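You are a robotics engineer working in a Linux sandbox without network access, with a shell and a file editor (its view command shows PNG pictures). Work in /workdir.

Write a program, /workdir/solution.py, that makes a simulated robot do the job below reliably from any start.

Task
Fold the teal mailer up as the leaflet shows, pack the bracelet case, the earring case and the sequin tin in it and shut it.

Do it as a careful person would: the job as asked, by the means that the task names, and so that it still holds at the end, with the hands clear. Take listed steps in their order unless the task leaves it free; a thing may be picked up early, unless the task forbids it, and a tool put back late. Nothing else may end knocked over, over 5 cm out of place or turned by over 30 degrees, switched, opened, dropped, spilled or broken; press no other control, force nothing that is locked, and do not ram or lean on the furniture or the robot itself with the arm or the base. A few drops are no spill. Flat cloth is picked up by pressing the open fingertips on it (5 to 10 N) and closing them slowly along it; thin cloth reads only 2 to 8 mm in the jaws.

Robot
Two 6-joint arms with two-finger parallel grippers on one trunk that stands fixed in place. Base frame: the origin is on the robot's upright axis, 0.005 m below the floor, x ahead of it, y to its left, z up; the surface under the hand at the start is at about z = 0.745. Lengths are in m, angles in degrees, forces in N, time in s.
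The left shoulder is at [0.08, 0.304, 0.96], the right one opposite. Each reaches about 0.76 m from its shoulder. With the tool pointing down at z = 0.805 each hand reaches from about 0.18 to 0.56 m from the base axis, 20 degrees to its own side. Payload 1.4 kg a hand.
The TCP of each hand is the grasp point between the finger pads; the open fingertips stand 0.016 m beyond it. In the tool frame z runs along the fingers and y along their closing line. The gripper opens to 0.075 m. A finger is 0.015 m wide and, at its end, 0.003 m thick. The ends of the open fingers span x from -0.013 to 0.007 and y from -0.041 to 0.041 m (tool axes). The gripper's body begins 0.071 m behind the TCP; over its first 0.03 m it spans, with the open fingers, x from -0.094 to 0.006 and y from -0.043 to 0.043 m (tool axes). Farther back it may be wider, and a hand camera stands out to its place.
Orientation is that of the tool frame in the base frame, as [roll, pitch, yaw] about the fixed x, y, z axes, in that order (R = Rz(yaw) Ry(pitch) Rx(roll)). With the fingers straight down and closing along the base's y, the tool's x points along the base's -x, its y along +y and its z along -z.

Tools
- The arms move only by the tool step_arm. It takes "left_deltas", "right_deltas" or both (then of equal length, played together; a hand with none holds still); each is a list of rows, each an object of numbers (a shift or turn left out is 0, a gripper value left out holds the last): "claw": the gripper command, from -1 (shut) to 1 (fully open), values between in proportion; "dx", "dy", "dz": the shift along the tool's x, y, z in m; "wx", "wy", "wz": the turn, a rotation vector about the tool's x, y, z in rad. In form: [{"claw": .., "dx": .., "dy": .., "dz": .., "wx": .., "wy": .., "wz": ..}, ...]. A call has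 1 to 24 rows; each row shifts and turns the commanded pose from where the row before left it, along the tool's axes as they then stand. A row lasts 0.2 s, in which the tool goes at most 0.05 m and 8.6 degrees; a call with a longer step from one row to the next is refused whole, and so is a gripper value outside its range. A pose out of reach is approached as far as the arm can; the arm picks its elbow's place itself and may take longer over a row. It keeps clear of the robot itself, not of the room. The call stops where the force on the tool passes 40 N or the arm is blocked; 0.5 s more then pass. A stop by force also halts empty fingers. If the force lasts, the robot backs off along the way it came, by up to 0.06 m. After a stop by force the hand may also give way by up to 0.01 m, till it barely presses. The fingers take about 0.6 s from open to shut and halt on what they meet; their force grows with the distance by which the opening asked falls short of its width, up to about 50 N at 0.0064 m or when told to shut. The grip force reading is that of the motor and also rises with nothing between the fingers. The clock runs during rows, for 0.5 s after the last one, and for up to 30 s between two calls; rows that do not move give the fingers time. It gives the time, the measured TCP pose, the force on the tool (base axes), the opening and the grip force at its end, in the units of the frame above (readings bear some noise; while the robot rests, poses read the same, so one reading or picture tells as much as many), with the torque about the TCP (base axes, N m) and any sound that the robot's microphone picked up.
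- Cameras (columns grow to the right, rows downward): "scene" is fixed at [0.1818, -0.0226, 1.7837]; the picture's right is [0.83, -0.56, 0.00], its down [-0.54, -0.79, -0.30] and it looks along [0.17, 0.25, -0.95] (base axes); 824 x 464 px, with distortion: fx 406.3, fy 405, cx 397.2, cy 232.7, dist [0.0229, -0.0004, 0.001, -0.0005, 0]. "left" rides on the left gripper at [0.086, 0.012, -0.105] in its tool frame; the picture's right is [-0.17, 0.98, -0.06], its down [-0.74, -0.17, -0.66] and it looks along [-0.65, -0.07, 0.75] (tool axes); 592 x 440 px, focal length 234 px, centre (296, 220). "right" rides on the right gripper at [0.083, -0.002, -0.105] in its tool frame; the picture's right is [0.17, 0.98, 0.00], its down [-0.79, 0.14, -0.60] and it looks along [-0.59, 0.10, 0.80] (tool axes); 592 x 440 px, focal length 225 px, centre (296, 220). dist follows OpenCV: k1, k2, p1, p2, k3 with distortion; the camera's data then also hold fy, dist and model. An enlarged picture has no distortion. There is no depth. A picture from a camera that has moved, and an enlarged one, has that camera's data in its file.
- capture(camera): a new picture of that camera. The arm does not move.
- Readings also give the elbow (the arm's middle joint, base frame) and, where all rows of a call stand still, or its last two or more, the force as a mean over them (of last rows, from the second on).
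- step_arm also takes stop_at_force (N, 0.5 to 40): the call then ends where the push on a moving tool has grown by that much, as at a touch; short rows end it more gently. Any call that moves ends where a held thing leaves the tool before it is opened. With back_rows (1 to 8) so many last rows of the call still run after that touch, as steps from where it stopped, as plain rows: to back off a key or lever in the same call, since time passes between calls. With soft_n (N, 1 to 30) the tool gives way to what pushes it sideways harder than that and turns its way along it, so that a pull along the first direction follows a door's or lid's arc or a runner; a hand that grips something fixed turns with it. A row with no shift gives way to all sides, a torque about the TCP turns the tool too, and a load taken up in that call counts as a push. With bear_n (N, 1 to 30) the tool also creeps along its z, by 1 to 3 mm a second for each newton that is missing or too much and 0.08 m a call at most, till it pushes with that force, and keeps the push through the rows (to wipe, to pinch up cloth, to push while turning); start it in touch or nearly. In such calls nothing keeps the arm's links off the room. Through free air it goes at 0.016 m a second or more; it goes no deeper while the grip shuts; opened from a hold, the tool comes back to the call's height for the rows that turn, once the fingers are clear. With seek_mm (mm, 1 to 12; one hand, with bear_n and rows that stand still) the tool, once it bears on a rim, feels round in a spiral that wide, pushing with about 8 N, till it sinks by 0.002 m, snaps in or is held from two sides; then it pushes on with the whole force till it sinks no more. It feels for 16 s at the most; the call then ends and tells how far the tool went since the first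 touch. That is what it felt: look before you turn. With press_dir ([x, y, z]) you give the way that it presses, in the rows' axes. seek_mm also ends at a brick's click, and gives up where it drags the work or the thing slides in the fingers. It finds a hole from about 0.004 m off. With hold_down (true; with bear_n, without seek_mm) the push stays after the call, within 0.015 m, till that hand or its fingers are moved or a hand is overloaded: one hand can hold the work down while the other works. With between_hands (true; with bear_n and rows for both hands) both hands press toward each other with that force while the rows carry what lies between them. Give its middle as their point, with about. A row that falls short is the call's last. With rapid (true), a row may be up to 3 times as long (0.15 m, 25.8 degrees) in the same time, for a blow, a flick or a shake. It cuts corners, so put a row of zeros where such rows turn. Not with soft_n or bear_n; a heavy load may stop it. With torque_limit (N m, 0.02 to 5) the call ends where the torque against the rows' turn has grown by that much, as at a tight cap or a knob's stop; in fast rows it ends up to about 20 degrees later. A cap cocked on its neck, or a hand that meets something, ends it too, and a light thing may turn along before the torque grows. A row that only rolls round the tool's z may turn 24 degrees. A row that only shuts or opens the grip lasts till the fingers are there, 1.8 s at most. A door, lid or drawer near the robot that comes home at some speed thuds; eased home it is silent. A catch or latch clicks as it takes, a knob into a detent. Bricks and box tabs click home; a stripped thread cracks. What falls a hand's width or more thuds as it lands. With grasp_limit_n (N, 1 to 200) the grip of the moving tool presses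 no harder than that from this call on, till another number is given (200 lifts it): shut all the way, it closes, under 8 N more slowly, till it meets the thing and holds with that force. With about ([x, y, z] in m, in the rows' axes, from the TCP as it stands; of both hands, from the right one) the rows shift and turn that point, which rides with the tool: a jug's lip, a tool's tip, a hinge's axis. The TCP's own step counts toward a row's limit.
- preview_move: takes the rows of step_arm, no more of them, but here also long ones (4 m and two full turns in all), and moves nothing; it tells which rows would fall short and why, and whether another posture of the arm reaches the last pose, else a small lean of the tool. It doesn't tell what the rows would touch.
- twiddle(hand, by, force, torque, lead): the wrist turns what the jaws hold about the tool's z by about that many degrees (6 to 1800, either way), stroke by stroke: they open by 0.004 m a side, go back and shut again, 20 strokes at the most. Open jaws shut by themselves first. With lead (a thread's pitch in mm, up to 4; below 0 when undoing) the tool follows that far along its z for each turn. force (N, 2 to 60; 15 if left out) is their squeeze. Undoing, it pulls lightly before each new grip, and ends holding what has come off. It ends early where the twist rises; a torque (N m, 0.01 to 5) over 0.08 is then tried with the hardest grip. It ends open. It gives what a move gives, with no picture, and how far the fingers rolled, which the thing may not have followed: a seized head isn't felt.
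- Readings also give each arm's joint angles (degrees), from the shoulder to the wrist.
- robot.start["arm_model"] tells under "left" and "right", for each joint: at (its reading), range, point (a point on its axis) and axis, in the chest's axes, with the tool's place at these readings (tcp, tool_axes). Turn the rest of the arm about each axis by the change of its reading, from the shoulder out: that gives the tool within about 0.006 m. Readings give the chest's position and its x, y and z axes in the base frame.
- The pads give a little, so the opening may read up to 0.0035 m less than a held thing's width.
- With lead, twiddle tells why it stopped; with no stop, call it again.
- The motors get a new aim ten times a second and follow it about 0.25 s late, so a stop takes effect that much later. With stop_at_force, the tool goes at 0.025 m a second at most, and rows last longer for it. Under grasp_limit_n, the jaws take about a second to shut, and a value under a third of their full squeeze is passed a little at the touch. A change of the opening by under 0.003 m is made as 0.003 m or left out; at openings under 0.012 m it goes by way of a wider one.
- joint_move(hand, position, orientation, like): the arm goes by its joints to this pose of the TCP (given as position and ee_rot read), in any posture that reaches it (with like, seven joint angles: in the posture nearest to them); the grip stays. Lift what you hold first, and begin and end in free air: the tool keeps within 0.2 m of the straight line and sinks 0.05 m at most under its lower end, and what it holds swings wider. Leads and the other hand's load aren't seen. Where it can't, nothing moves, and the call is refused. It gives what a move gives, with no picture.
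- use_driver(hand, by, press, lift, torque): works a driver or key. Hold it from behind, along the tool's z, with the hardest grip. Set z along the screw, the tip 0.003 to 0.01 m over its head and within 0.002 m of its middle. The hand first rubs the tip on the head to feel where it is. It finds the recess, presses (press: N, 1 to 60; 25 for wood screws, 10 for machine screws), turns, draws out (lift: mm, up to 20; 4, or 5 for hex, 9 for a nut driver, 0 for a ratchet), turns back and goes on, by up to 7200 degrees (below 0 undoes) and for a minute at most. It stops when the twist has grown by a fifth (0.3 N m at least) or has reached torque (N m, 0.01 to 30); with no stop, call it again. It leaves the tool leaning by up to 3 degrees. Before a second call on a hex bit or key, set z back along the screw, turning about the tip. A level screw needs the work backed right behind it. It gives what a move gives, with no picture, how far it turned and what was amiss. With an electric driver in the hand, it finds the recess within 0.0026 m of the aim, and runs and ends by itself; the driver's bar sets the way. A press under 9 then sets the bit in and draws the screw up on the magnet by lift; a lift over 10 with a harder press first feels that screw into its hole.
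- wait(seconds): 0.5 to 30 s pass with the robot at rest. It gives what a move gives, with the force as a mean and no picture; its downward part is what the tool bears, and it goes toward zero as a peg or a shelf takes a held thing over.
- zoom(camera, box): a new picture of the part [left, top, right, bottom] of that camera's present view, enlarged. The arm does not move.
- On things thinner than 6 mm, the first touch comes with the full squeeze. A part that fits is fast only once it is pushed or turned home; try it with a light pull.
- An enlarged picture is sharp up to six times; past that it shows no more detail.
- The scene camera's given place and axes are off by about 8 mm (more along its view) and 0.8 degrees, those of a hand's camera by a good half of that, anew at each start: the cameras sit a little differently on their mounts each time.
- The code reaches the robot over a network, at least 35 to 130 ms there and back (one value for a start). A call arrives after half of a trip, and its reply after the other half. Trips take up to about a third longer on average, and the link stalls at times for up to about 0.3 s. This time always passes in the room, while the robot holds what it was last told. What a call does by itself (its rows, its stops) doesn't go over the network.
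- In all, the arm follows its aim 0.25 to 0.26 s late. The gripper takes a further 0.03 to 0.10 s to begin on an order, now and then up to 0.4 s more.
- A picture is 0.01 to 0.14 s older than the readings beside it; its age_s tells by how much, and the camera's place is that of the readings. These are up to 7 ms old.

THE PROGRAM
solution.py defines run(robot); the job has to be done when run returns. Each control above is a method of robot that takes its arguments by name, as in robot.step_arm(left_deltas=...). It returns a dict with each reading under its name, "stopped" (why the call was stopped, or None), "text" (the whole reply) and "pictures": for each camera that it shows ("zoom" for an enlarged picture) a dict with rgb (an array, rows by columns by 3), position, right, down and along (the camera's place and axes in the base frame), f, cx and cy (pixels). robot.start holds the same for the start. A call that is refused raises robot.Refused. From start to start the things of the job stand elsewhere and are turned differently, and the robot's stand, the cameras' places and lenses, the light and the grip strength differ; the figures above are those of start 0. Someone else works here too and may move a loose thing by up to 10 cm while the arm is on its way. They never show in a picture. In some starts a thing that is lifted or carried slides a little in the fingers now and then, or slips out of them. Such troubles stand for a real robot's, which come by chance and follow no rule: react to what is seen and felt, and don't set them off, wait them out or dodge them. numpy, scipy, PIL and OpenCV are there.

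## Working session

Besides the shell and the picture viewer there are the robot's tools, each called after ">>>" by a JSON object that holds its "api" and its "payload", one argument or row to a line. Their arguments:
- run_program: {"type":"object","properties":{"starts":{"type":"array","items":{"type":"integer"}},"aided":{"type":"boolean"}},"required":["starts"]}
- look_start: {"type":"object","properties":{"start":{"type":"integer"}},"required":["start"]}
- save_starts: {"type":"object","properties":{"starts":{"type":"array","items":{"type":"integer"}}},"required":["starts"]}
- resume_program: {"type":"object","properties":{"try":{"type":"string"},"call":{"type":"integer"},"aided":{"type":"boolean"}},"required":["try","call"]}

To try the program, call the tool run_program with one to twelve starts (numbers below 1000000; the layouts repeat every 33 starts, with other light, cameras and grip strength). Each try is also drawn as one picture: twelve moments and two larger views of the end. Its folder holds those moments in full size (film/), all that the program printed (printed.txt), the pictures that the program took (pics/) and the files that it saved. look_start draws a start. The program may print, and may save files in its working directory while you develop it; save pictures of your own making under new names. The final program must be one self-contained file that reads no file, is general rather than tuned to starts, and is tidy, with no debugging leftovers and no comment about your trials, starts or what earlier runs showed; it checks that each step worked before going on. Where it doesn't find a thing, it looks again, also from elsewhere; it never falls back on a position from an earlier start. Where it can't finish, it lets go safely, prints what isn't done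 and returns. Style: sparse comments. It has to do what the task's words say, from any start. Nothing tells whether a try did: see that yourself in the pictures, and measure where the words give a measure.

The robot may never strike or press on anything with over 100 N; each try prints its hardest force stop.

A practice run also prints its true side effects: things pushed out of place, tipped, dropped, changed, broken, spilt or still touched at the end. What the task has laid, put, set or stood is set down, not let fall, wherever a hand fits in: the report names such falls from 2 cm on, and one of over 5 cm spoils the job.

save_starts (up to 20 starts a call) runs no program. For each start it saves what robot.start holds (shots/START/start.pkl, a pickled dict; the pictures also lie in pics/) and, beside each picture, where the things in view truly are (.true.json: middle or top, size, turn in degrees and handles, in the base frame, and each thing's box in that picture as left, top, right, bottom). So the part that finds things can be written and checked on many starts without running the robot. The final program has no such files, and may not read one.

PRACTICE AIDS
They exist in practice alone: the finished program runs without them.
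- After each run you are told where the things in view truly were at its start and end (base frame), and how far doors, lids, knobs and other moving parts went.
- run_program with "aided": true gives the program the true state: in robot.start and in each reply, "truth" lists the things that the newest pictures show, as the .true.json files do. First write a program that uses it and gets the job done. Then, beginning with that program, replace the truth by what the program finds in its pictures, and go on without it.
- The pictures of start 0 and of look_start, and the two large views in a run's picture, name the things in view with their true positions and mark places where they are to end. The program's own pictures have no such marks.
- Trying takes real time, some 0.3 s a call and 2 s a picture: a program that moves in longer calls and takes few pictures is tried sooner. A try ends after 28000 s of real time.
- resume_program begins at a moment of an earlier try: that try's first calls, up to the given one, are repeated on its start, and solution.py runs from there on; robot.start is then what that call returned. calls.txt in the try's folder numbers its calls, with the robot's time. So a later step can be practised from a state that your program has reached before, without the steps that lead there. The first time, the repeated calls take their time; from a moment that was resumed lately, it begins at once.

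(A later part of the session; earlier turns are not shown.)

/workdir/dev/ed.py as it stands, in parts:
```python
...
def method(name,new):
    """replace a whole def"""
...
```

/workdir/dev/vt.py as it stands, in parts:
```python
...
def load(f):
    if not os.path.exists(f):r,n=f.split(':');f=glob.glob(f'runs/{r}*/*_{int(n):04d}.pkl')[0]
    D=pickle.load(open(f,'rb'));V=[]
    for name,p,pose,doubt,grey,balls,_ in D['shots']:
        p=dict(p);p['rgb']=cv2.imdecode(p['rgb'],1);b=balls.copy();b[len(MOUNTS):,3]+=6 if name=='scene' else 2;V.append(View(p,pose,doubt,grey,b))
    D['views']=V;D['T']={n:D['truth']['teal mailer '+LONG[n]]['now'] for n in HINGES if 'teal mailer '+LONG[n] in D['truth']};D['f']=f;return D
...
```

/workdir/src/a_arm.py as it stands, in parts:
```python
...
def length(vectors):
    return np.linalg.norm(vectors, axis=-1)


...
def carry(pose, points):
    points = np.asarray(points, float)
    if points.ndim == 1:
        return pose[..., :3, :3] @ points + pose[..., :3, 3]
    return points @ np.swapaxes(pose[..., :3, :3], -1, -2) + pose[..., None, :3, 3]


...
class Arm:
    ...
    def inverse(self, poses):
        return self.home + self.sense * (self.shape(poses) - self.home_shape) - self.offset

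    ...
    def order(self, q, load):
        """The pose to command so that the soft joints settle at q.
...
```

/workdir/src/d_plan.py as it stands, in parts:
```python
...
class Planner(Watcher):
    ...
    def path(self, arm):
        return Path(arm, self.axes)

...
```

```bash
cd /workdir && sed -n 401,800p src/e_job.py
```

```text
        self.expect(10, outer=43, inner=15)
        self.look(arm)

    def crease_top(self, arm):
        """Clamp the inner wall together with the narrow top, so that only the top's outer crease can bend."""
        begin = self.angle("outer"), 10
        self.steer(self.path(arm).line(self.on_top(*begin, 12), 8), within=2)
        self.steer(self.path(arm).line(self.on_top(*begin), 4), within=1, tries=3)
        self.clamp(self.path(arm), 200)
        self.follow(arm, [self.on_top(*angles) for angles in np.linspace(begin, (10, 106), 7)[1:]])
        path = self.path(arm)
        for angles in np.linspace((10, 106), (50, 55), 5)[1:]:
            path.line(self.on_top(*angles), rows=2, relax=True)
        self.play(path.stay(2, gap=24).line(self.on_top(50, 55, 90)).shift(40))
        self.expect(10, outer=45, top=55, inner=10)

    def on_side(self, lean, height):
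        return frame(turn(Y, -lean) @ self.stance, (95.5, -18, height))

    def lock_side(self, arm, holder):
        pose, gap = self.astride(self.angle("outer") - 6, 95, 7)
        self.travel(arm, placed(self.axes, backed(pose, 50)), gap + 6)
        self.look(arm)
        begin = self.angle("outer")
        pose, gap = self.astride(begin - 6, 95, 7)
        self.steer(self.path(arm).line(backed(pose, 20)))
        self.play(self.path(arm).line(pose, 7))
        for outer in np.linspace(begin + 8, 90, 4):
            pose, gap = self.astride(outer, 90, np.interp(outer, [begin, 90], [9, 18]))
            self.follow(arm, [pose], gap=gap)
        self.clicked = False
        path = self.path(arm)
        for bend in (105, 120, 135, 150, 160, 170, 180):
            pose, gap = self.astride(90, bend, np.interp(bend, [90, 150, 180], [18, -6, 0]))
            path.line(pose, rows=2, gap=gap - 2, force=-3 * sin(bend) * Z)
        self.play(path.stay(3, gap=0), grasp_limit_n=35)
        path = self.path(holder).unload().stay(3, gap=max(holder.gap, 35))
        self.play(path.shift(z=105 - path.pose[2, 3]))
        self.expect(12, outer=90, top=76, inner=103)
        self.park(holder)
        if not self.clicked:
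            self.play(self.path(arm).stay(2, gap=15, relax=True).line(self.on_side(0, 48), rows=4).stay(2))
            self.play(self.path(arm).jaws(0))
        for lean in (6, 12, 18, 24):
            if not self.clicked:
                self.play(self.path(arm).line(self.on_side(lean, 47), rows=4, force=-12 * Z).stay(2))
        self.play(self.path(arm).unload().stay(4, gap=40).line(moved(self.on_side(0, 95), x=-4)), grasp_limit_n=200)
        self.doubt[:3] = 12, 12, 5
        if self.clicked:
            self.locked.add(self.side)
            self.fix(front=89.5, back=89.5, front_ear=89.6, back_ear=89.6, outer=89.7, top=77, inner=102.3)
        else:
            self.expect(10, outer=52, top=48, inner=68)
        self.look(arm, unsure=[] if self.clicked else ["outer", "inner"])

    def seek(self, name):
        """Look for a thing from above, and then with the hands' cameras from several places."""
        self.stand_clear()
        near = self.things.get(name, self.box)[:3, 3]
        if self.note_thing(name, [self.scene_view(near + 170 * COMPASS)]) or self.note_thing(name, [self.scene_view()]):
            return
        for x, y in sorted(product((330, 470), range(-300, 401, 175)), key=lambda place: length(place - near[:2])):
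            arm = self.left if y > 0 else self.right
            point = np.array([x, y, self.box[2, 3] + 200])
            self.park(self.other(arm))
            with suppress(Trouble):
                self.travel(arm, frame(turn(Z, arm.bearing(point)) @ attitude(180, -15), point))
                if self.note_thing(name, [self.hand_view(arm)]):
                    return
        raise Trouble(f"the {name} is not in sight")

    def lies_inside(self, name):
        return np.all(np.abs(carry(invert(self.box), self.things[name][:3, 3])[:2]) < [90, 60])

    def grasp(self, arm, name):
        """The best way to grip a thing where it lies: its cost, the pose in the thing's axes, and the lean."""
        _, width, period, _ = THINGS[name]
        span = SLOTS[name][-1]
        yaws, leans = (values.ravel() for values in np.meshgrid(range(0, 360, period), range(-40, 41, 4)))
        grips = frame(turn(Z, yaws) @ turn(Y, leans) @ attitude(0), np.outer(2.5 + 7 * np.abs(sin(leans)), Z))
        poses = self.things[name] @ grips
        near = [carry(pose, rim(other)) for other, pose in self.things.items() if other != name]
        tall = self.room.fixed[self.room.fixed[:, 2] > self.box[2, 3] + 15]
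        obstacles = cKDTree(np.vstack([*near, tall, carry(self.box, skin(self.angles))]))
        room = clearance(obstacles, arm.balls(arm.inverse(poses), width + SPARE), RADII).min(-1)
        cost = (lack(arm.ease(poses), 3) + lack(arm.ease(moved(poses, z=70)), 3) / 20 + lack(room, 8) / 2
                + (leans - np.clip(leans, *span)) ** 2 / 20 + np.abs(leans - 15) / 50)
        best = cost.argmin()
        return cost[best], grips[best], leans[best]

    def slot(self, name, lean):
        """The hand's pose when a thing, gripped at that lean, touches the mailer's floor."""
        long, width, *_ = THINGS[name]
        u, v, camera, tilt, span = SLOTS[name]
        slant = abs(lean - np.clip(lean, *span))
        height = 4.5 + width / 2 * sin(tilt) + min(long / 2 * sin(slant), 8)
        return frame(turn(X, tilt) @ turn(Z, camera) @ attitude(0, np.clip(lean, *span)), (u, v, height))

    def pack(self, name):
        """Put a thing in its place. The hand that packs the first thing packs them all."""
        def plan(arm):
            slot = self.slot(name, self.grasp(arm, name)[2])
            return {arm: [slot, moved(slot, z=60)]}

        def cost(arm):
            return sum(self.grasp(arm, thing)[0] for thing in self.things) if not self.packed else 0

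        self.seek(name)
        if not self.lies_inside(name):
            arms = [self.packer] if self.packer and self.packed else self.arms.values()
            least = min(map(cost, arms))
            self.packer, = self.station(plan, [(cost(arm) - least, arm.name, arm) for arm in arms])
            self.bring(self.packer, name)
            self.look(self.packer)
            self.stand_clear(self.packer)
            area = np.vstack([pose[:3, 3] + 170 * COMPASS for pose in (self.box, self.things[name])])
            if self.note_thing(name, [self.scene_view(area)]) and not self.lies_inside(name):
                raise Trouble(f"the {name} is not in the mailer")
        self.packed.add(name)
        del self.things[name]
        self.room.set_out(self.board, self.things)

    def bring(self, arm, name):
        pose, lean = self.pick_up(arm, name)
        slot = self.slot(name, lean)
        try:
            self.play(Path(arm).line(moved(pose, z=70), 12))
            self.travel(arm, placed(self.axes, moved(slot, z=85)), bulk=25)
            self.confirm(arm)
            self.check_grip(arm, name)
            self.set_down(arm, name, placed(self.axes, slot))
        except Trouble:
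            if arm.gap == 0:
                self.check_grip(arm, name)
                self.play(Path(arm).shift(z=max(0, pose[2, 3] + 85 - arm.tip()[2, 3])))
                self.travel(arm, moved(pose, z=70), bulk=25)
                self.set_down(arm, name, pose)
            raise

    def pick_up(self, arm, name):
        """Grip a thing, feeling with the fingertips whether it lies on the board or on the table."""
        self.park(self.other(arm))
        self.travel(arm, moved(self.things[name] @ self.grasp(arm, name)[1], z=70), THINGS[name][1] + SPARE)
        if not self.note_thing(name, [self.hand_view(arm)]):
            raise Trouble(f"the {name} is not in sight")
        _, grip, lean = self.grasp(arm, name)
        pose = self.things[name] @ grip
        self.travel(arm, moved(pose, z=60))
        self.steer(Path(arm).line(moved(pose, z=25), 12), within=1.5, tries=3)
        view = self.hand_view(arm)

        def over_thing(support):
            if not self.note_thing(name, [view], support) or length((self.things[name] - pose)[:2, 3]) > 15:
                raise Trouble(f"the {name} has moved")
            return frame(pose[:3, :3], carry(self.things[name], grip[:3, 3]))

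        pose = over_thing(BOARD)
        self.play(Path(arm).line(moved(pose, z=20)).line(moved(pose, z=-BOARD - 3), 4).stay(3, force=-3 * Z))
        above = (arm.tip() - pose)[2, 3]
        if above > 7:
            raise Trouble(f"the fingers do not get round the {name}")
        if above < -7:
            pose = over_thing(0)
        self.steer(Path(arm).line(pose, rows=3, force=0 * Z), within=2)
        self.play(Path(arm).jaws(0).stay(2), grasp_limit_n=12)
        self.check_grip(arm, name)
        return pose, lean

    def check_grip(self, arm, name):
        if abs(self.opening(arm) - THINGS[name][1]) > 6:
            raise Trouble(f"the {name} is not in the jaws")

    def set_down(self, arm, name, pose):
        self.steer(Path(arm).line(moved(pose, z=70)), within=1.5)
        self.steer(Path(arm).line(moved(pose, z=20), 10), within=1.5)
        self.play(Path(arm).line(pose, 4).stay(2))
        self.play(Path(arm).jaws(THINGS[name][1] + 8))
        self.play(Path(arm).back(14, step=5).shift(z=75, step=12), grasp_limit_n=200)

    def on_wing(self, angle):
        """The pose in which the jaws hold a wing by its faces; they close askew on a flat one."""
        tilt = self.angle("back") + self.angle("lid") - 90
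        return frame(turn(X, tilt) @ turn(Z, -max(angle, 24)) @ attitude(0, 50), self.spot("wing", 123, 196, wing=angle))

    def astride_wing(self, angle, outside=0):
        """The pose and opening with one finger on a wing and one behind the lid."""
        outside += np.interp(angle, [0, 90, 160], [9, 5.5, 2.7])
        lid = self.angle("lid") + np.interp(angle, [40, 65, 100], [0, 5, 2])
        gap = 40 * sin(angle) - outside * cos(angle) + HALF_CARD + np.interp(angle, [30, 80, 105, 135], [0, 12, 12, 0])
        gap = max(gap, NARROW)
        stance = turn(X, lid + np.interp(angle, [20, 70], [16, 3])) @ attitude(180, 42)
        return straddle(self.spot("wing", 127.3, 179.5, outside, wing=angle, lid=lid), stance, gap, Y), gap

    def fold_wing(self, side):
        """Turn a wing forward and pinch it onto the lid, while the other hand holds the front wall."""
        arm = self.arms[side]
        holder = self.other(arm)

        def plan(way):
            grips = [backed(self.on_wing(0), 50), self.on_wing(0), self.on_wing(80)]
            return {arm: grips + [self.beside_wing(40), *(self.astride_wing(angle)[0] for angle in (40, 110, 178))],
                    holder: self.front_keys(*way)}

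        way, = self.station(plan, [(0, side, way) for way in FRONT_HOLDS])
        flat = self.angle("wing") < 30
        first = backed(self.on_wing(self.angle("wing")), 50) if flat else self.beside_wing(self.angle("wing"))
        self.approach((arm, first, 40), (holder, self.over_front(*way), 32))
        self.take_front(holder, *way)
        self.play(self.path(holder).stay(3, force=-16 * Z))
        if flat:
            self.turn_wing(arm)
        self.pinch_wing(arm)
        self.leave_front(holder, *way)
        self.look(arm, unsure=["wing"])

    def turn_wing(self, arm):
        self.steer(self.path(arm).line(self.on_wing(self.angle("wing")), 10))
        self.clamp(self.path(arm).stay(gap=16).line(self.on_wing(24), rows=4, gap=0), 20)
        self.follow(arm, map(self.on_wing, (42, 60, 78)))
        path = self.path(arm).line(self.on_wing(60), rows=4, relax=True).line(self.on_wing(40), rows=4)
        self.play(path.jaws(24).back(50), grasp_limit_n=200)
        self.expect(10, wing=38)

    def beside_wing(self, angle):
        return moved(self.astride_wing(angle, 14)[0], x=30)

    def pinch_wing(self, arm):
        gap = self.astride_wing(self.angle("wing"), 14)[1]
        self.travel(arm, placed(self.axes, self.beside_wing(self.angle("wing"))), gap)
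        self.look(arm)
        begin = self.angle("wing")
        pose, gap = self.astride_wing(begin, 14)
        self.steer(self.path(arm).line(pose, 12, gap=gap))
        for angles in np.split(np.linspace(begin, 178, 13)[1:], 6):
            path = self.path(arm)
            for angle in angles:
                pose, gap = self.astride_wing(angle)
                path.line(pose, gap=gap, force=-1.5 * (sin(angle) * X + max(0, cos(angle)) * Y))
            self.steer(path, tries=1, grasp_limit_n=30)
        path = self.path(arm).jaws(0).stay(2)
        for angle in np.linspace(178, 70, 12)[1:]:
            pose, gap = self.astride_wing(angle)
            path.line(pose, rows=2, gap=gap, relax=True)
        self.play(path.shift(50))
        self.play(self.path(arm).shift(0, -60, 20), grasp_limit_n=200)
        self.expect(10, wing=92)

    def fold_tuck(self):
        """Tip the tuck flap forward in the throat of the open jaws. It stays springy, which holds the lid shut."""
        def throat(angle, above=0, ahead=0):
            begin = min(self.angle("tuck"), 50)
            lid, lean = np.interp(angle, [begin, 70], [self.angle("lid"), -10]), np.interp(angle, [begin, 60], [8, 21])
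            point = self.spot("tuck", 45, 300, tuck=angle, lid=lid) - (2 + ahead) * Y
            return backed(straddle(point, turn(X, lean) @ attitude(0), OPEN, Y), above - 87)

        def plan(arm):
            over = throat(20, 38, 25)
            return {arm: [moved(over, x=150), over, throat(115), throat(50, 97)]}

        arm, = self.station(plan, [(0, side, arm) for side, arm in self.arms.items()])
        self.approach((arm, moved(throat(self.angle("tuck"), 38, 25), x=150), OPEN))
        begin = self.angle("tuck")
        self.steer(self.path(arm).line(throat(begin, 38, 25)).line(throat(begin, 10, 3), 10))
        path = self.path(arm)
        for angle in np.linspace(begin + 20, 118, 7):
            path.line(throat(angle), rows=4, force=(0, 0.5, -4))
        for angle in np.linspace(118, 50, 8)[1:]:
            path.line(throat(angle), rows=2, relax=True)
        self.play(path.line(throat(50, 97)))
        self.expect(12, tuck=52)
        self.look(arm)

    def astride_tuck(self, lid, tuck=TUCKED, outside=0):
        """The pose and opening with one finger on the tuck flap and one behind the lid."""
        point = self.spot("tuck", 20, 289, 1.5 + outside, tuck=tuck, lid=lid)
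        hinge = self.spot("lid", 20, 243.9, HALF_CARD, lid=lid) - point
        lean = turn(X, max(18, lid + tuck / 2 - 92))
        _, jaws, up = lean.T
        normal = turn(X, self.angle("back") + lid) @ Z
        gap = max(hinge @ jaws, hinge @ normal / (jaws @ normal) if hinge @ up > 0 else 0)
        gap += np.interp(tuck, [100, TUCKED], [14, 0])
        return straddle(point, lean @ attitude(0), gap, Y), gap

    def on_lid(self, lid, lean, gap):
        """The pose with the rear fingertip on the lid."""
        return straddle(self.spot("lid", 20, 200, HALF_CARD, lid=lid), turn(X, lean) @ attitude(0), gap, -Y)

    def shut(self):
        """Swing the lid down with the tuck flap pinched in, let the flap out behind the front wall, and press."""
        inside = self.angle("lid") > 60 and self.angle("tuck") > 80

        def entry():
            if inside:
                return moved(self.on_lid(self.angle("lid"), 0, 68), z=40), 68
            return self.astride_tuck(self.angle("lid"), self.angle("tuck"), 18)

        def plan(arm):
            return {arm: [entry()[0], *(self.astride_tuck(lid)[0] for lid in (5, 40, 70)), self.on_lid(90, 0, 68)]}

        arm, = self.station(plan, [(0, side, arm) for side, arm in self.arms.items()])
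        self.approach((arm, *entry()))
        pose, gap = entry()
        self.steer(self.path(arm).line(pose, gap=gap), within=1.5)
        if not inside:
            self.tuck_in(arm)
        self.play(self.path(arm).line(self.on_lid(90, 0, 68), rows=8).stay(4, force=-9 * Z).stay(2))
        self.play(self.path(arm).unload().back(12, rows=8).shift(z=80))
        self.expect(10, lid=89, tuck=88)
        self.look(arm, unsure=["lid"])

    def tuck_in(self, arm):
        begin = self.angle("lid"), self.angle("tuck")
        pinched = np.clip(50, begin[0], begin[0] + 12), TUCKED
        for angles in np.vstack([np.linspace(begin, pinched, 5)[1:], np.linspace(pinched, (70, TUCKED), 8)[1:]]):
            pose, gap = self.astride_tuck(*angles)
            self.steer(self.path(arm).line(pose, rows=3, gap=gap, force=-3 * Z), tries=1, gain=0.5)
        path = self.path(arm)
        for lid, lean, gap in ((70, 30, gap), (70, 22, gap), (71, 14, gap + 4), (73, 7, gap + 10), (76, 0, 68)):
            path.line(self.on_lid(lid, lean, gap), rows=3, gap=gap)
        self.play(path)

    def steps(self):
        """Each step's name, its work, the test that it is done, and the hinges that it turns."""
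        def folding(name, hinge, angle, work, *arguments):
            return name, partial(work, *arguments), lambda: self.angles[hinge] >= angle, [hinge]

        yield "find the mailer", self.survey, lambda: self.surveyed, []
        yield "free the blank", self.free_blank, lambda: self.room_to_board() >= 8 and self.board_shift() < 20, []
        yield folding("start the front wall", "front", STARTED + 1, self.lift_flap, "right", "front", (-35, 35), 52)
        for side in SIGN:
            yield folding(f"start the {side} wall", side + " inner", 14, self.lift_flap, side, "inner", (0,), 52)
        yield folding("start the tuck flap", "tuck", 14, self.lift_flap, "right", "tuck", (-25, 25), 38, SIDEWAYS)
        yield folding("raise the back wall", "back", 80, self.raise_back)
        yield folding("raise the front wall", "front", 80, self.raise_front)
        for side, end in product(("right", "left"), ("back", "front")):
            yield folding(f"turn the {side} {end} ear in", f"{side} {end} ear", 70, self.fold_ear, side, end)
        for side in ("right", "left"):
            yield (f"lock the {side} wall", partial(self.fold_side, side), lambda side=side: side in self.locked,
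                   [side + " outer", side + " inner"])
        for name in THINGS:
            yield f"pack the {name}", partial(self.pack, name), lambda name=name: name in self.packed, []
        for side in ("right", "left"):
            yield folding(f"fold the {side} wing", side + " wing", 84, self.fold_wing, side)
        yield folding("fold the tuck flap", "tuck", 42, self.fold_tuck)
        yield folding("shut the lid", "lid", 83, self.shut)

    def let_go(self):
        """Open the jaws a little, draw the hands back and park them."""
        for arm in self.arms.values():
            with suppress(Trouble):
                gap = np.clip(self.opening(arm) + 12, arm.gap, OPEN)
                self.play(Path(arm).unload().jaws(gap), grasp_limit_n=200)
                if length((arm.tip() - self.rest(arm))[:3, 3]) > 50:
                    self.play(Path(arm).back(25, step=8).shift(z=50))
        for arm in self.arms.values():
            with suppress(Trouble):
                self.park(arm)

    def recover(self, hinges):
        self.let_go()
        if self.surveyed:
            self.doubt = np.maximum(self.doubt, 2.5 * self.drift)
            with suppress(Trouble):
                self.look(unsure=hinges, around=130)

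    def attempt(self, name, work, done, hinges):
        for _ in range(5):
            if done():
                break
            try:
                work()
            except Trouble as trouble:
                print(f"While trying to {name}: {trouble}.")
                self.recover(hinges)
        return done()


def run(robot):
    job = Job(robot)
    steps = list(job.steps())
    while steps and job.attempt(*steps[0]):
        steps.pop(0)
    job.let_go()
    print("Not done: " + ", ".join(name for name, *_ in steps) + "." if steps else "The mailer is packed and shut.")
```

```bash
cd /workdir && ls runs | tail -5 && cat dev/s.py dev/devkit.py dev/ed.py dev/lib.py && tail -12 runs/099_start1/log.txt | cut -c1-220 && tail -8 runs/099_start1/joints.txt | cut -c1-330
```

```text
097_start5
098_start5
099_start1
099_start3
099_start5
"""s.py N | run ids: one-paragraph summaries"""
import sys,glob,re
A=sys.argv[1:];D=sorted(glob.glob('/workdir/runs/*/'))
D=D[-int(A[0]):] if len(A[0])<3 else [d for d in D if d.split('/')[-2][:3] in A]
K={1:'F',2:'Li',3:'Ri',4:'T',5:'B',6:'F',7:'Rbe',8:'Rfe',9:'Lbe',10:'Lfe',11:'Rt',12:'Lt',16:'Rw',17:'Lw',18:'T',19:'L'}
K={k+1:v for k,v in K.items()}
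for d in D:
    o=d.split('/')[-2]+':'
    for st in re.split(r'\n(?=\[\d+\])',open(d+'log.txt').read()):
        L=st.split('\n');m=re.match(r'\[(\d+)\]',L[0])
        if not m:continue
        i=int(m[1]);x=[];v=None
        for l in L[1:]+['  station']:
            l=l.strip()
            if l.startswith('station'):
                if v and run:x.append(v)
                v=None;run='>' not in l
                if not run:x.append('>')
            elif l.startswith(('TROUBLE','FAIL')):
                x.append('!'+re.sub(r"^TROUBLE |Trouble|\('|'\)|the ",'',l.rsplit(' ',1)[0])[:50]+'@'+'<'.join([f.split(':')[0] for f in l.split()[-1].split('<') if f.split(':')[0] not in('play','steer','follow','attempt','clamp','confirm')][:2])+'!');run=False
            elif l.startswith(('DONE','STOPPED')):x.append(l)
            elif l.startswith('probe'):x.append('p'+l.split()[2])
            elif 'tilt' in l:x.append(re.sub(r'\.\d*','',l[l.index('['):]).replace(' tilt 0',''))
            elif 'click' in l:x.append('clk')
            elif '!!' in l and i>5:x.append('('+l.split('!!')[1][1:40]+')')
            m=re.search(rf' {K.get(i)}=(-?\d+)',l)
            if m:v=m[1]
        if x:o+=f' [{i}]'+' '.join(x)
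    print(' '.join(o.split()),'\n')
import pickle,numpy as np,time
np.set_printoptions(suppress=True,precision=1,linewidth=220)
LOG=open('log.txt','w');TRACE=open('trace.txt','w')
def log(*a): print(*a,file=LOG);LOG.flush()
SHORT={'front wall':'F','back wall':'B','lid':'L','tuck flap':'T'}
for s in('left','right'):
    for k,v in {'front ear':'fe','back ear':'be','outer wall':'o','wall top':'t','inner wall':'i','lid wing':'w'}.items():SHORT[s+' '+k]=s[0].upper()+v
def truthline(tr):
    o=[]
    for t in tr:
        n=t['name']
        if n=='teal mailer':o.insert(0,"%.0f,%.0f,%.0f"%tuple(np.array(t['centre'])*1e3)+f" y{t['yaw']:.0f}"+(f" t{t['tilt']}" if t['tilt'] else ''))
        elif n[12:] in SHORT and abs(t.get('now',0))>.5:o.append(f"{SHORT[n[12:]]}={t['now']:.0f}")
    return ' '.join(o[:1]+sorted(o[1:]))
class Spy:
    """Counts calls, keeps replies and logs what is unusual."""
    def __init__(s,robot,n=0):s._r=robot;s.start=robot.start;s.Refused=robot.Refused;s.n=n;s.truth={};s.calls=[];s.t=0;s._tr(robot.start)
    def _tr(s,r):
        for t in r.get('truth') or []:s.truth[t['name']]=t
    def __getattr__(s,k):
        f=getattr(s._r,k)
        def g(**a):
            try:r=f(**a)
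            except s.Refused as e:log('   REFUSED',k,str(e)[:200]);raise
            s.n+=1;s._tr(r);s.t=r.get('time_s',s.t);s.last=r
            if r.get('truth'):print(f'#{s.n}',truthline(r['truth']),file=TRACE,flush=True)
            if k not in('capture','zoom'):
                x=[l for l in r['text'].split('\n') if not l.startswith(('time_s','left_','right_','chest','left joints allow','right joints allow','stops so far'))]
                if x:log(f'  #{s.n} !!',' | '.join(x)[:300])
            return r
        return g
import glob
def sub(a,b,count=1):
    hits=[f for f in sorted(glob.glob('/workdir/src/*.py'))+['/workdir/dev/w.py'] if a in open(f).read()]
    assert len(hits)==1,(hits,a[:80])
    t=open(hits[0]).read();assert count==0 or t.count(a)==count,(t.count(a),a[:80]);open(hits[0],'w').write(t.replace(a,b))
def method(name,new):
    """replace a whole def"""
    import re
    for f in sorted(glob.glob('/workdir/src/*.py')):
        t=open(f).read();m=re.search(r'^( *)def '+name+r'\(',t,re.M)
        if m:
            e=re.compile(r'\n+(?= {0,%d}[^ \n])|\n*\Z'%len(m[1])).search(t,m.end());open(f,'w').write(t[:m.start()]+new.strip('\n')+t[e.start():]);return
    raise KeyError(name)
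import sys,glob,pickle,json,time
sys.path.insert(0,'/workdir/dev')
for _f in sorted(glob.glob('/workdir/src/*.py')):exec(compile(open(_f).read(),_f,'exec'))
np.set_printoptions(suppress=True,precision=1,linewidth=220)
  #101 359,208,744 y-90 |333,0.83 e0,-1,0 F+9 Lbe+5
  station 4 r l,90,-35,45
  #104 359,208,744 y-90 |458,0.93 e1,-1,0 Rfe-4
  #108 !! left hand out of reach, approached as far as the arm can: row 9 (row 9: the arm would meet the robot's body; short by 0.005 m and 1.0 degrees)
  TROUBLE Trouble('an arm fell short') play:393<play:13<lift_flap:166<attempt:771
  #115 359,208,744 y-90 |332,0.82 e1,-0,0 F-7
  station 4 r l,90,-35,45
  #118 359,208,744 y-90 |456,0.93 e1,-1,0
  #122 !! left hand out of reach, approached as far as the arm can: row 9 (row 9: the arm would meet the robot's body; short by 0.003 m and 1.0 degrees)
  TROUBLE Trouble('an arm fell short') play:393<play:13<lift_flap:166<attempt:771
  #129 359,208,744 y-90 |330,0.82 e0,-1,0 F+9 Lbe+5
STOPPED at 2 start the front wall
[116, "left", "travel", [4.74, -1.02, 151.27, 25.39, 90.94, 96.54], [4.7, -1.3, 151.1, 25.8, 91.0, 96.3], [1.0, -1.0, 1.0, -1.0, 1.0, 1.0], [0.0, 0.0, 0.0, 0.0, 0.0, 0.0, 0.0, 0.0, 0.0], [3.45, -1.9, 5.62, -3.96, 0.02, 6.31]]
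[119, "left", "lift_flap", [4.81, 7.58, 154.16, 13.9, 90.94, 96.49], [5.1, 7.6, 154.6, 14.0, 91.1, 96.8], [1.0, 1.0, 1.0, -1.0, 0.97, 0.6], [0.0, 0.0, 0.0, 0.0, 0.0, 0.0, 0.0, 0.0, 0.0], [0.02, 2.32, 0.6, -2.93, -0.0, -0.01]]
[120, "left", "lift_flap", [4.81, 7.58, 154.16, 13.9, 90.94, 96.49], [4.8, 7.6, 153.9, 14.0, 91.0, 96.6], [-1.0, 0.87, -1.0, -1.0, -0.35, -1.0], [0.0, 0.0, 0.0, -0.23, -0.01, -0.36, -0.08, -0.13, -0.25], [0.0, 0.0, 0.0, 0.0, 0.0, 0.0]]
[121, "left", "lift_flap", [4.81, 7.58, 154.16, 13.9, 90.94, 96.49], [4.7, 7.6, 154.6, 13.4, 90.7, 96.2], [-0.91, 0.75, 1.0, -1.0, -0.84, -1.0], [0.0, 0.0, 0.0, -0.22, -0.02, -0.15, -0.16, -0.17, -0.33], [0.0, 0.0, 0.0, 0.0, 0.0, 0.0]]
[125, "left", "let_go", [4.7, 10.2, 154.3, 11.7, 90.9, 96.5], [4.7, 10.1, 154.3, 11.7, 90.8, 96.5], [0.83, 0.0, 0.0, 0.0, 0.83, 0.0], [0.0, 0.0, 0.0, 0.0, 0.0, 0.0, 0.0, 0.0, 0.0], [0.0, 0.0, 0.0, 0.0, 0.0, 0.0]]
[126, "left", "let_go", [4.74, -8.01, 147.22, 37.0, 90.9, 96.54], [4.9, -8.4, 147.4, 37.0, 91.0, 96.6], [1.0, -1.0, -1.0, 1.0, 0.85, 0.3], [0.0, 0.0, 0.0, 0.0, 0.0, 0.0, 0.0, 0.0, 0.0], [0.0, -3.14, -2.16, 5.3, 0.0, 0.0]]
[127, "right", "let_go", [-0.8, -0.1, 102.0, 80.5, 90.5, -0.6], [-0.8, -0.1, 102.0, 80.5, 90.5, -0.6], [0.0, 0.0, 0.0, 0.0, 0.0, 0.0], [0.0, 0.0, 0.0, 0.0, 0.0, 0.0, 0.0, 0.0, 0.0], [0.0, 0.0, 0.0, 0.0, 0.0, 0.0]]
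[128, "left", "travel", [-47.07, 27.45, 67.04, 84.87, 90.62, 1.92], [-47.0, 27.6, 66.7, 85.2, 90.6, 1.9], [-1.0, 1.0, -1.0, 1.0, -1.0, -1.0], [0.0, 0.0, 0.0, 0.0, 0.0, 0.0, 0.0, 0.0, 0.0], [-3.45, 2.36, -5.35, 3.19, -0.02, -6.31]]
```

```bash
cd /workdir && cat > /tmp/e.py <<'EOF'
import sys;sys.path.insert(0,'dev')
from ed import *
method('ease','''
    @staticmethod
    def leeway(poses, margin=0):
        """How far the hand stays from the robot's body, with an added margin to the beam in front of it."""
        x, y, z = np.moveaxis(carry(poses, GUARD[:, :3]), -1, 0)
        beam = length(np.maximum(np.stack([x - 140 - margin, np.abs(z - 823) - 25, np.abs(y) - 420], -1), 0))
        mount = np.hypot(np.maximum(np.hypot(x - 60, np.abs(y) - 300) - 40, 0), np.maximum(z - 970, 0))
        return (np.minimum(np.minimum(beam, mount), np.hypot(x, y)) - GUARD[:, 3]).min(-1)

    def ease(self, poses, margin=0):
        """How far poses stay from the joints' ends (degrees) and from the robot's body (mm)."""
        q = self.inverse(poses)
        joints = np.minimum(q - self.limits[:, 0], self.limits[:, 1] - q).min(-1)
        return np.minimum(joints, self.leeway(poses, margin) - 8)
''')
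EOF
python3 /tmp/e.py && cat > /tmp/t.py <<'EOF'
exec(open('/workdir/dev/lib.py').read())
import w
n,T,D=pickle.load(open('/workdir/runs/099_start1/ck02.pkl','rb'))
a=D['arms']['left']
q=np.array([4.7,10.2,154.6,11.2,90.9,96.5])
for f in (0,10,18.75,25):
    a.slack=np.array([0,1,1,-1,0,0.]);a.goal=q
    p=a.order(q,np.r_[0,0,-f,np.zeros(6)])@TIP
    print(f,p[:3,3],a.leeway(p))
EOF
cd /tmp && python3 /tmp/t.py; cat /workdir/dev/dd.sh /workdir/dev/dry.py /workdir/dev/all.sh
```

```text
0 [261.9 243.5 739.5] 22.95636673146828
10 [244.6 251.5 731.6] 10.137292434600624
18.75 [229.1 258.6 725.9] -0.9915025280251939
25 [218.  263.7 722.4] -8.86408130690316
cd /workdir;(python3 dev/dry.py a "$1" & python3 dev/dry.py b "$2"; wait) | grep -v ^While
python3 - <<'P'
import re,os;V=os.environ.get('V')
for d in 'ab':
    t=open(f'/tmp/dry{d}/log.txt').read().replace("'","").replace(', ',',').replace('left','L').replace('right','R')
    for blk in t.split('=== ')[1:]:
        o=''
        for st in re.split(r'\n(?=\[\d+\])',blk):
            L=st.split('\n');x=[]
            for l in L[1:]:
                l=' '.join(l.split())
                if l.startswith('station'):
                    if '>' in l:
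                        if V or int(l.split()[1].split('>')[1])>20:x.append(l[8:])
                    elif int(l.split()[1])>15:x.append(l[8:])
                elif l.startswith('travel'):
                    v=[int(k) for k in re.findall(r'-?\d+',l)]
                    if min(v)<-6:x.append(f'T{l[7]}{min(v)}@{v.index(min(v))}/{len(v)-1}')
                elif l and not l.startswith(('STOP','DONE')):x.append(l.replace('crowd,strain,risk',''))
            if x or not o:o+=(L[0].split()[0] if o else L[0])+' '+' '.join(x)+' '
        print(o+'\n')
P
import sys,os
os.makedirs(f'/tmp/dry{sys.argv[1]}',exist_ok=True);os.chdir(f'/tmp/dry{sys.argv[1]}');sys.path.insert(0,'/workdir/dev')
from w import *
LAY=pickle.load(open('/workdir/dev/lay.pkl','rb'))
EDGES={7:(245,.03),23:(268,.16),26:(175,-.08),6:(181,.01),11:(208,-.04),8:(169,-.09)}
class Fake:
    class Refused(Exception):pass
    def __init__(s,n):s.start=pickle.load(open(f'/workdir/shots/{n}/start.pkl','rb'));s.n=n
    def __getattr__(s,k):return lambda **a:dict(s.start,text='time_s',stopped=None)
class Dry(Dev):
    DUMP=False
    def save(s):pass
    def note(s,r):
        s.reply=r;s.clicked=True
        for a in s.arms.values():a.q=a.goal
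    def opening(s,a):return 45 if 13<=s.step<=15 and a is s.packer and s.picking else 2.6 if a.gap==0 else a.gap
    picking=False;step=0
    def bring(s,arm,name):
        s.picking=True;log('  grasp',arm.name[0],'%d,%d'%s.grasp(arm,name)[::2]);super().bring(arm,name);s.things[name]=s.box;s.picking=False
    def note_thing(s,*a):return True
    def note_board(s,*a):pass
    def scene_view(s,*a):pass
    hand_view=scene_view
    def survey(s):
        n=s.robot._r.n;T=LAY[n];t=T['teal mailer'];s.box=level(*np.array(t['centre'][:2])*1e3,t['yaw'],t['centre'][2]*1e3)
        v=View(s.scene,camera_pose(s.scene),(10,.8),s.greys['scene'],s.robot_balls(14));f=Fit([v],s.box,s.angles,FLAT);v.pose=s.box@invert(f.box)@f.cameras[0]
        for k in THINGS:s.things[k]=level(*np.array(T[k]['centre'][:2])*1e3,T[k]['yaw'],s.box[2,3]+8)
        P=np.array([p[:3,3] for p in s.things.values()])
        Room.front_edge=staticmethod((lambda *a:EDGES[n]) if n in EDGES else FE)
        s.surveyed=True;b=T.get('order board');B=level(*np.array(b['centre'][:2])*1e3,b['yaw']+90,s.box[2,3]+4) if b else find_board(v,s.things,s.box[2,3]+4)
        s.board=s.board_home=B@level(0,0,180*(carry(invert(B),s.box[:3,3])[1]<0));s.room=Room([v],s.box,s.board,s.things)
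        s.right_limit=min([-300]+list(P[:,1]-130));log('  box',place_of(s.box).astype(int))
    def look(s,*a,**k):
        if 14<s.angles['front']<25:s.angles['front']=25
    def travel(s,arm,pose,gap=None,bulk=0):
        s.Q=[];super().travel(arm,pose,gap,bulk);h=np.sqrt(s.hazard(arm,np.array(s.Q),cKDTree(carry(s.box,skin(s.angles))),bulk))
        if h.max()>24:log('  travel',arm.name,(32-h).astype(int))
    def play(s,path,**k):s.Q=[q for q,_,_ in path.rows];super().play(path,**k)
FE=Room.front_edge
class Win(Dry):
    def station(s,plan,variants,home=HOME):
        s.room.obstacles=cKDTree([[0,0,0]]);s.room.edge=(100,0)
        if s.step not in eval(sys.argv[3]):
            P=s.chance.normal(home,(50,80,30),(300,3));_,p,s.side,A=s.rate(plan,variants,home,P);s.box=level(*p,s.box[2,3]);return A
        for p in eval(sys.argv[4]):
            c,_,s.side,A=s.rate(plan,variants,p,np.array([p],float));B=level(*p,s.box[2,3]);o=f'@{p} {c:.0f} {[getattr(a,"name",a) for a in A if np.ndim(a)==0 and not callable(a)]}';W=[];card=cKDTree(carry(B,skin(s.angles)))
            for a,k in plan(*A).items():
                K=B@placed(s.mirror,np.array(k));q=a.inverse(K);m=np.c_[q-a.limits[:,0],a.limits[:,1]-q];e=a.ease(K);W.append(a.balls(q,40))
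                o+=' '+a.name[0]+':'+' '.join(f'k{i}={e[i]:.0f}'+('body' if e[i]<m[i].min() else 'bsepyr'[m[i].argmin()%6]+'-+'[m[i].argmin()//6]) for i in range(len(K)) if e[i]<5)
                x=clearance(card,W[-1],RADII)[:,LINKS];o+=f' card{x.min():.0f}@{x.min(1).argmin()},{x.min(0).argmin()}'*int(x.min()<10)
            if len(W)==2:x=np.minimum(spacing(W[0],W[1][:1]),spacing(W[1][:1],W[0]));o+=f' arms{x[:,LINKS].min():.0f}@{x[:,LINKS].min(1).argmin()} hands{x[:,HAND].min():.0f}'
            log(o)
        P=np.mgrid[320:521:20,0:321:80,home[2]//10*10-90:home[2]+91:5].reshape(3,-1).T.astype(float);B=level(*P.T,s.box[2,3]);C=np.full(len(P),99.)
        for extra,s.side,*A in variants:
            K={a:placed(s.mirror,np.array(k)) for a,k in plan(*A).items()};c=extra+s.strain(K,B);k=(c<8)&(c<C)
            if k.any():C[k]=np.minimum(C[k],c[k]+s.risk(K,B[k]))
        o=''
        for y in range(0,321,80):
            Q=P[(P[:,1]==y)&(C<8)]
            if len(Q):o+=f' y{y}: {len(Q)} x%d-%d a%d..%d |'%(*np.percentile(Q[:,0],[0,100]),*np.percentile(Q[:,2],[0,100]))
        log(o);s.box=B[C.argmin()];_,_,s.side,A=s.rate(plan,variants,home,P[[C.argmin()]]);return A
    def travel(s,arm,pose,gap=None,bulk=0):arm.q=arm.goal=arm.solve(pose);arm.command=arm.chain(arm.q)[0]
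for n in eval(sys.argv[2]):log('=== start',n);main(Fake(n),cls=Win if sys.argv[1]=='w' else Dry)
cd /workdir; bash dev/dd.sh "range(0,33,2)" "range(1,33,2)" | grep . | sed -E 's/\[0\] box \[[^]]*\]//; s/  +/ /g' | sort -k2 -n > /tmp/all.txt
```

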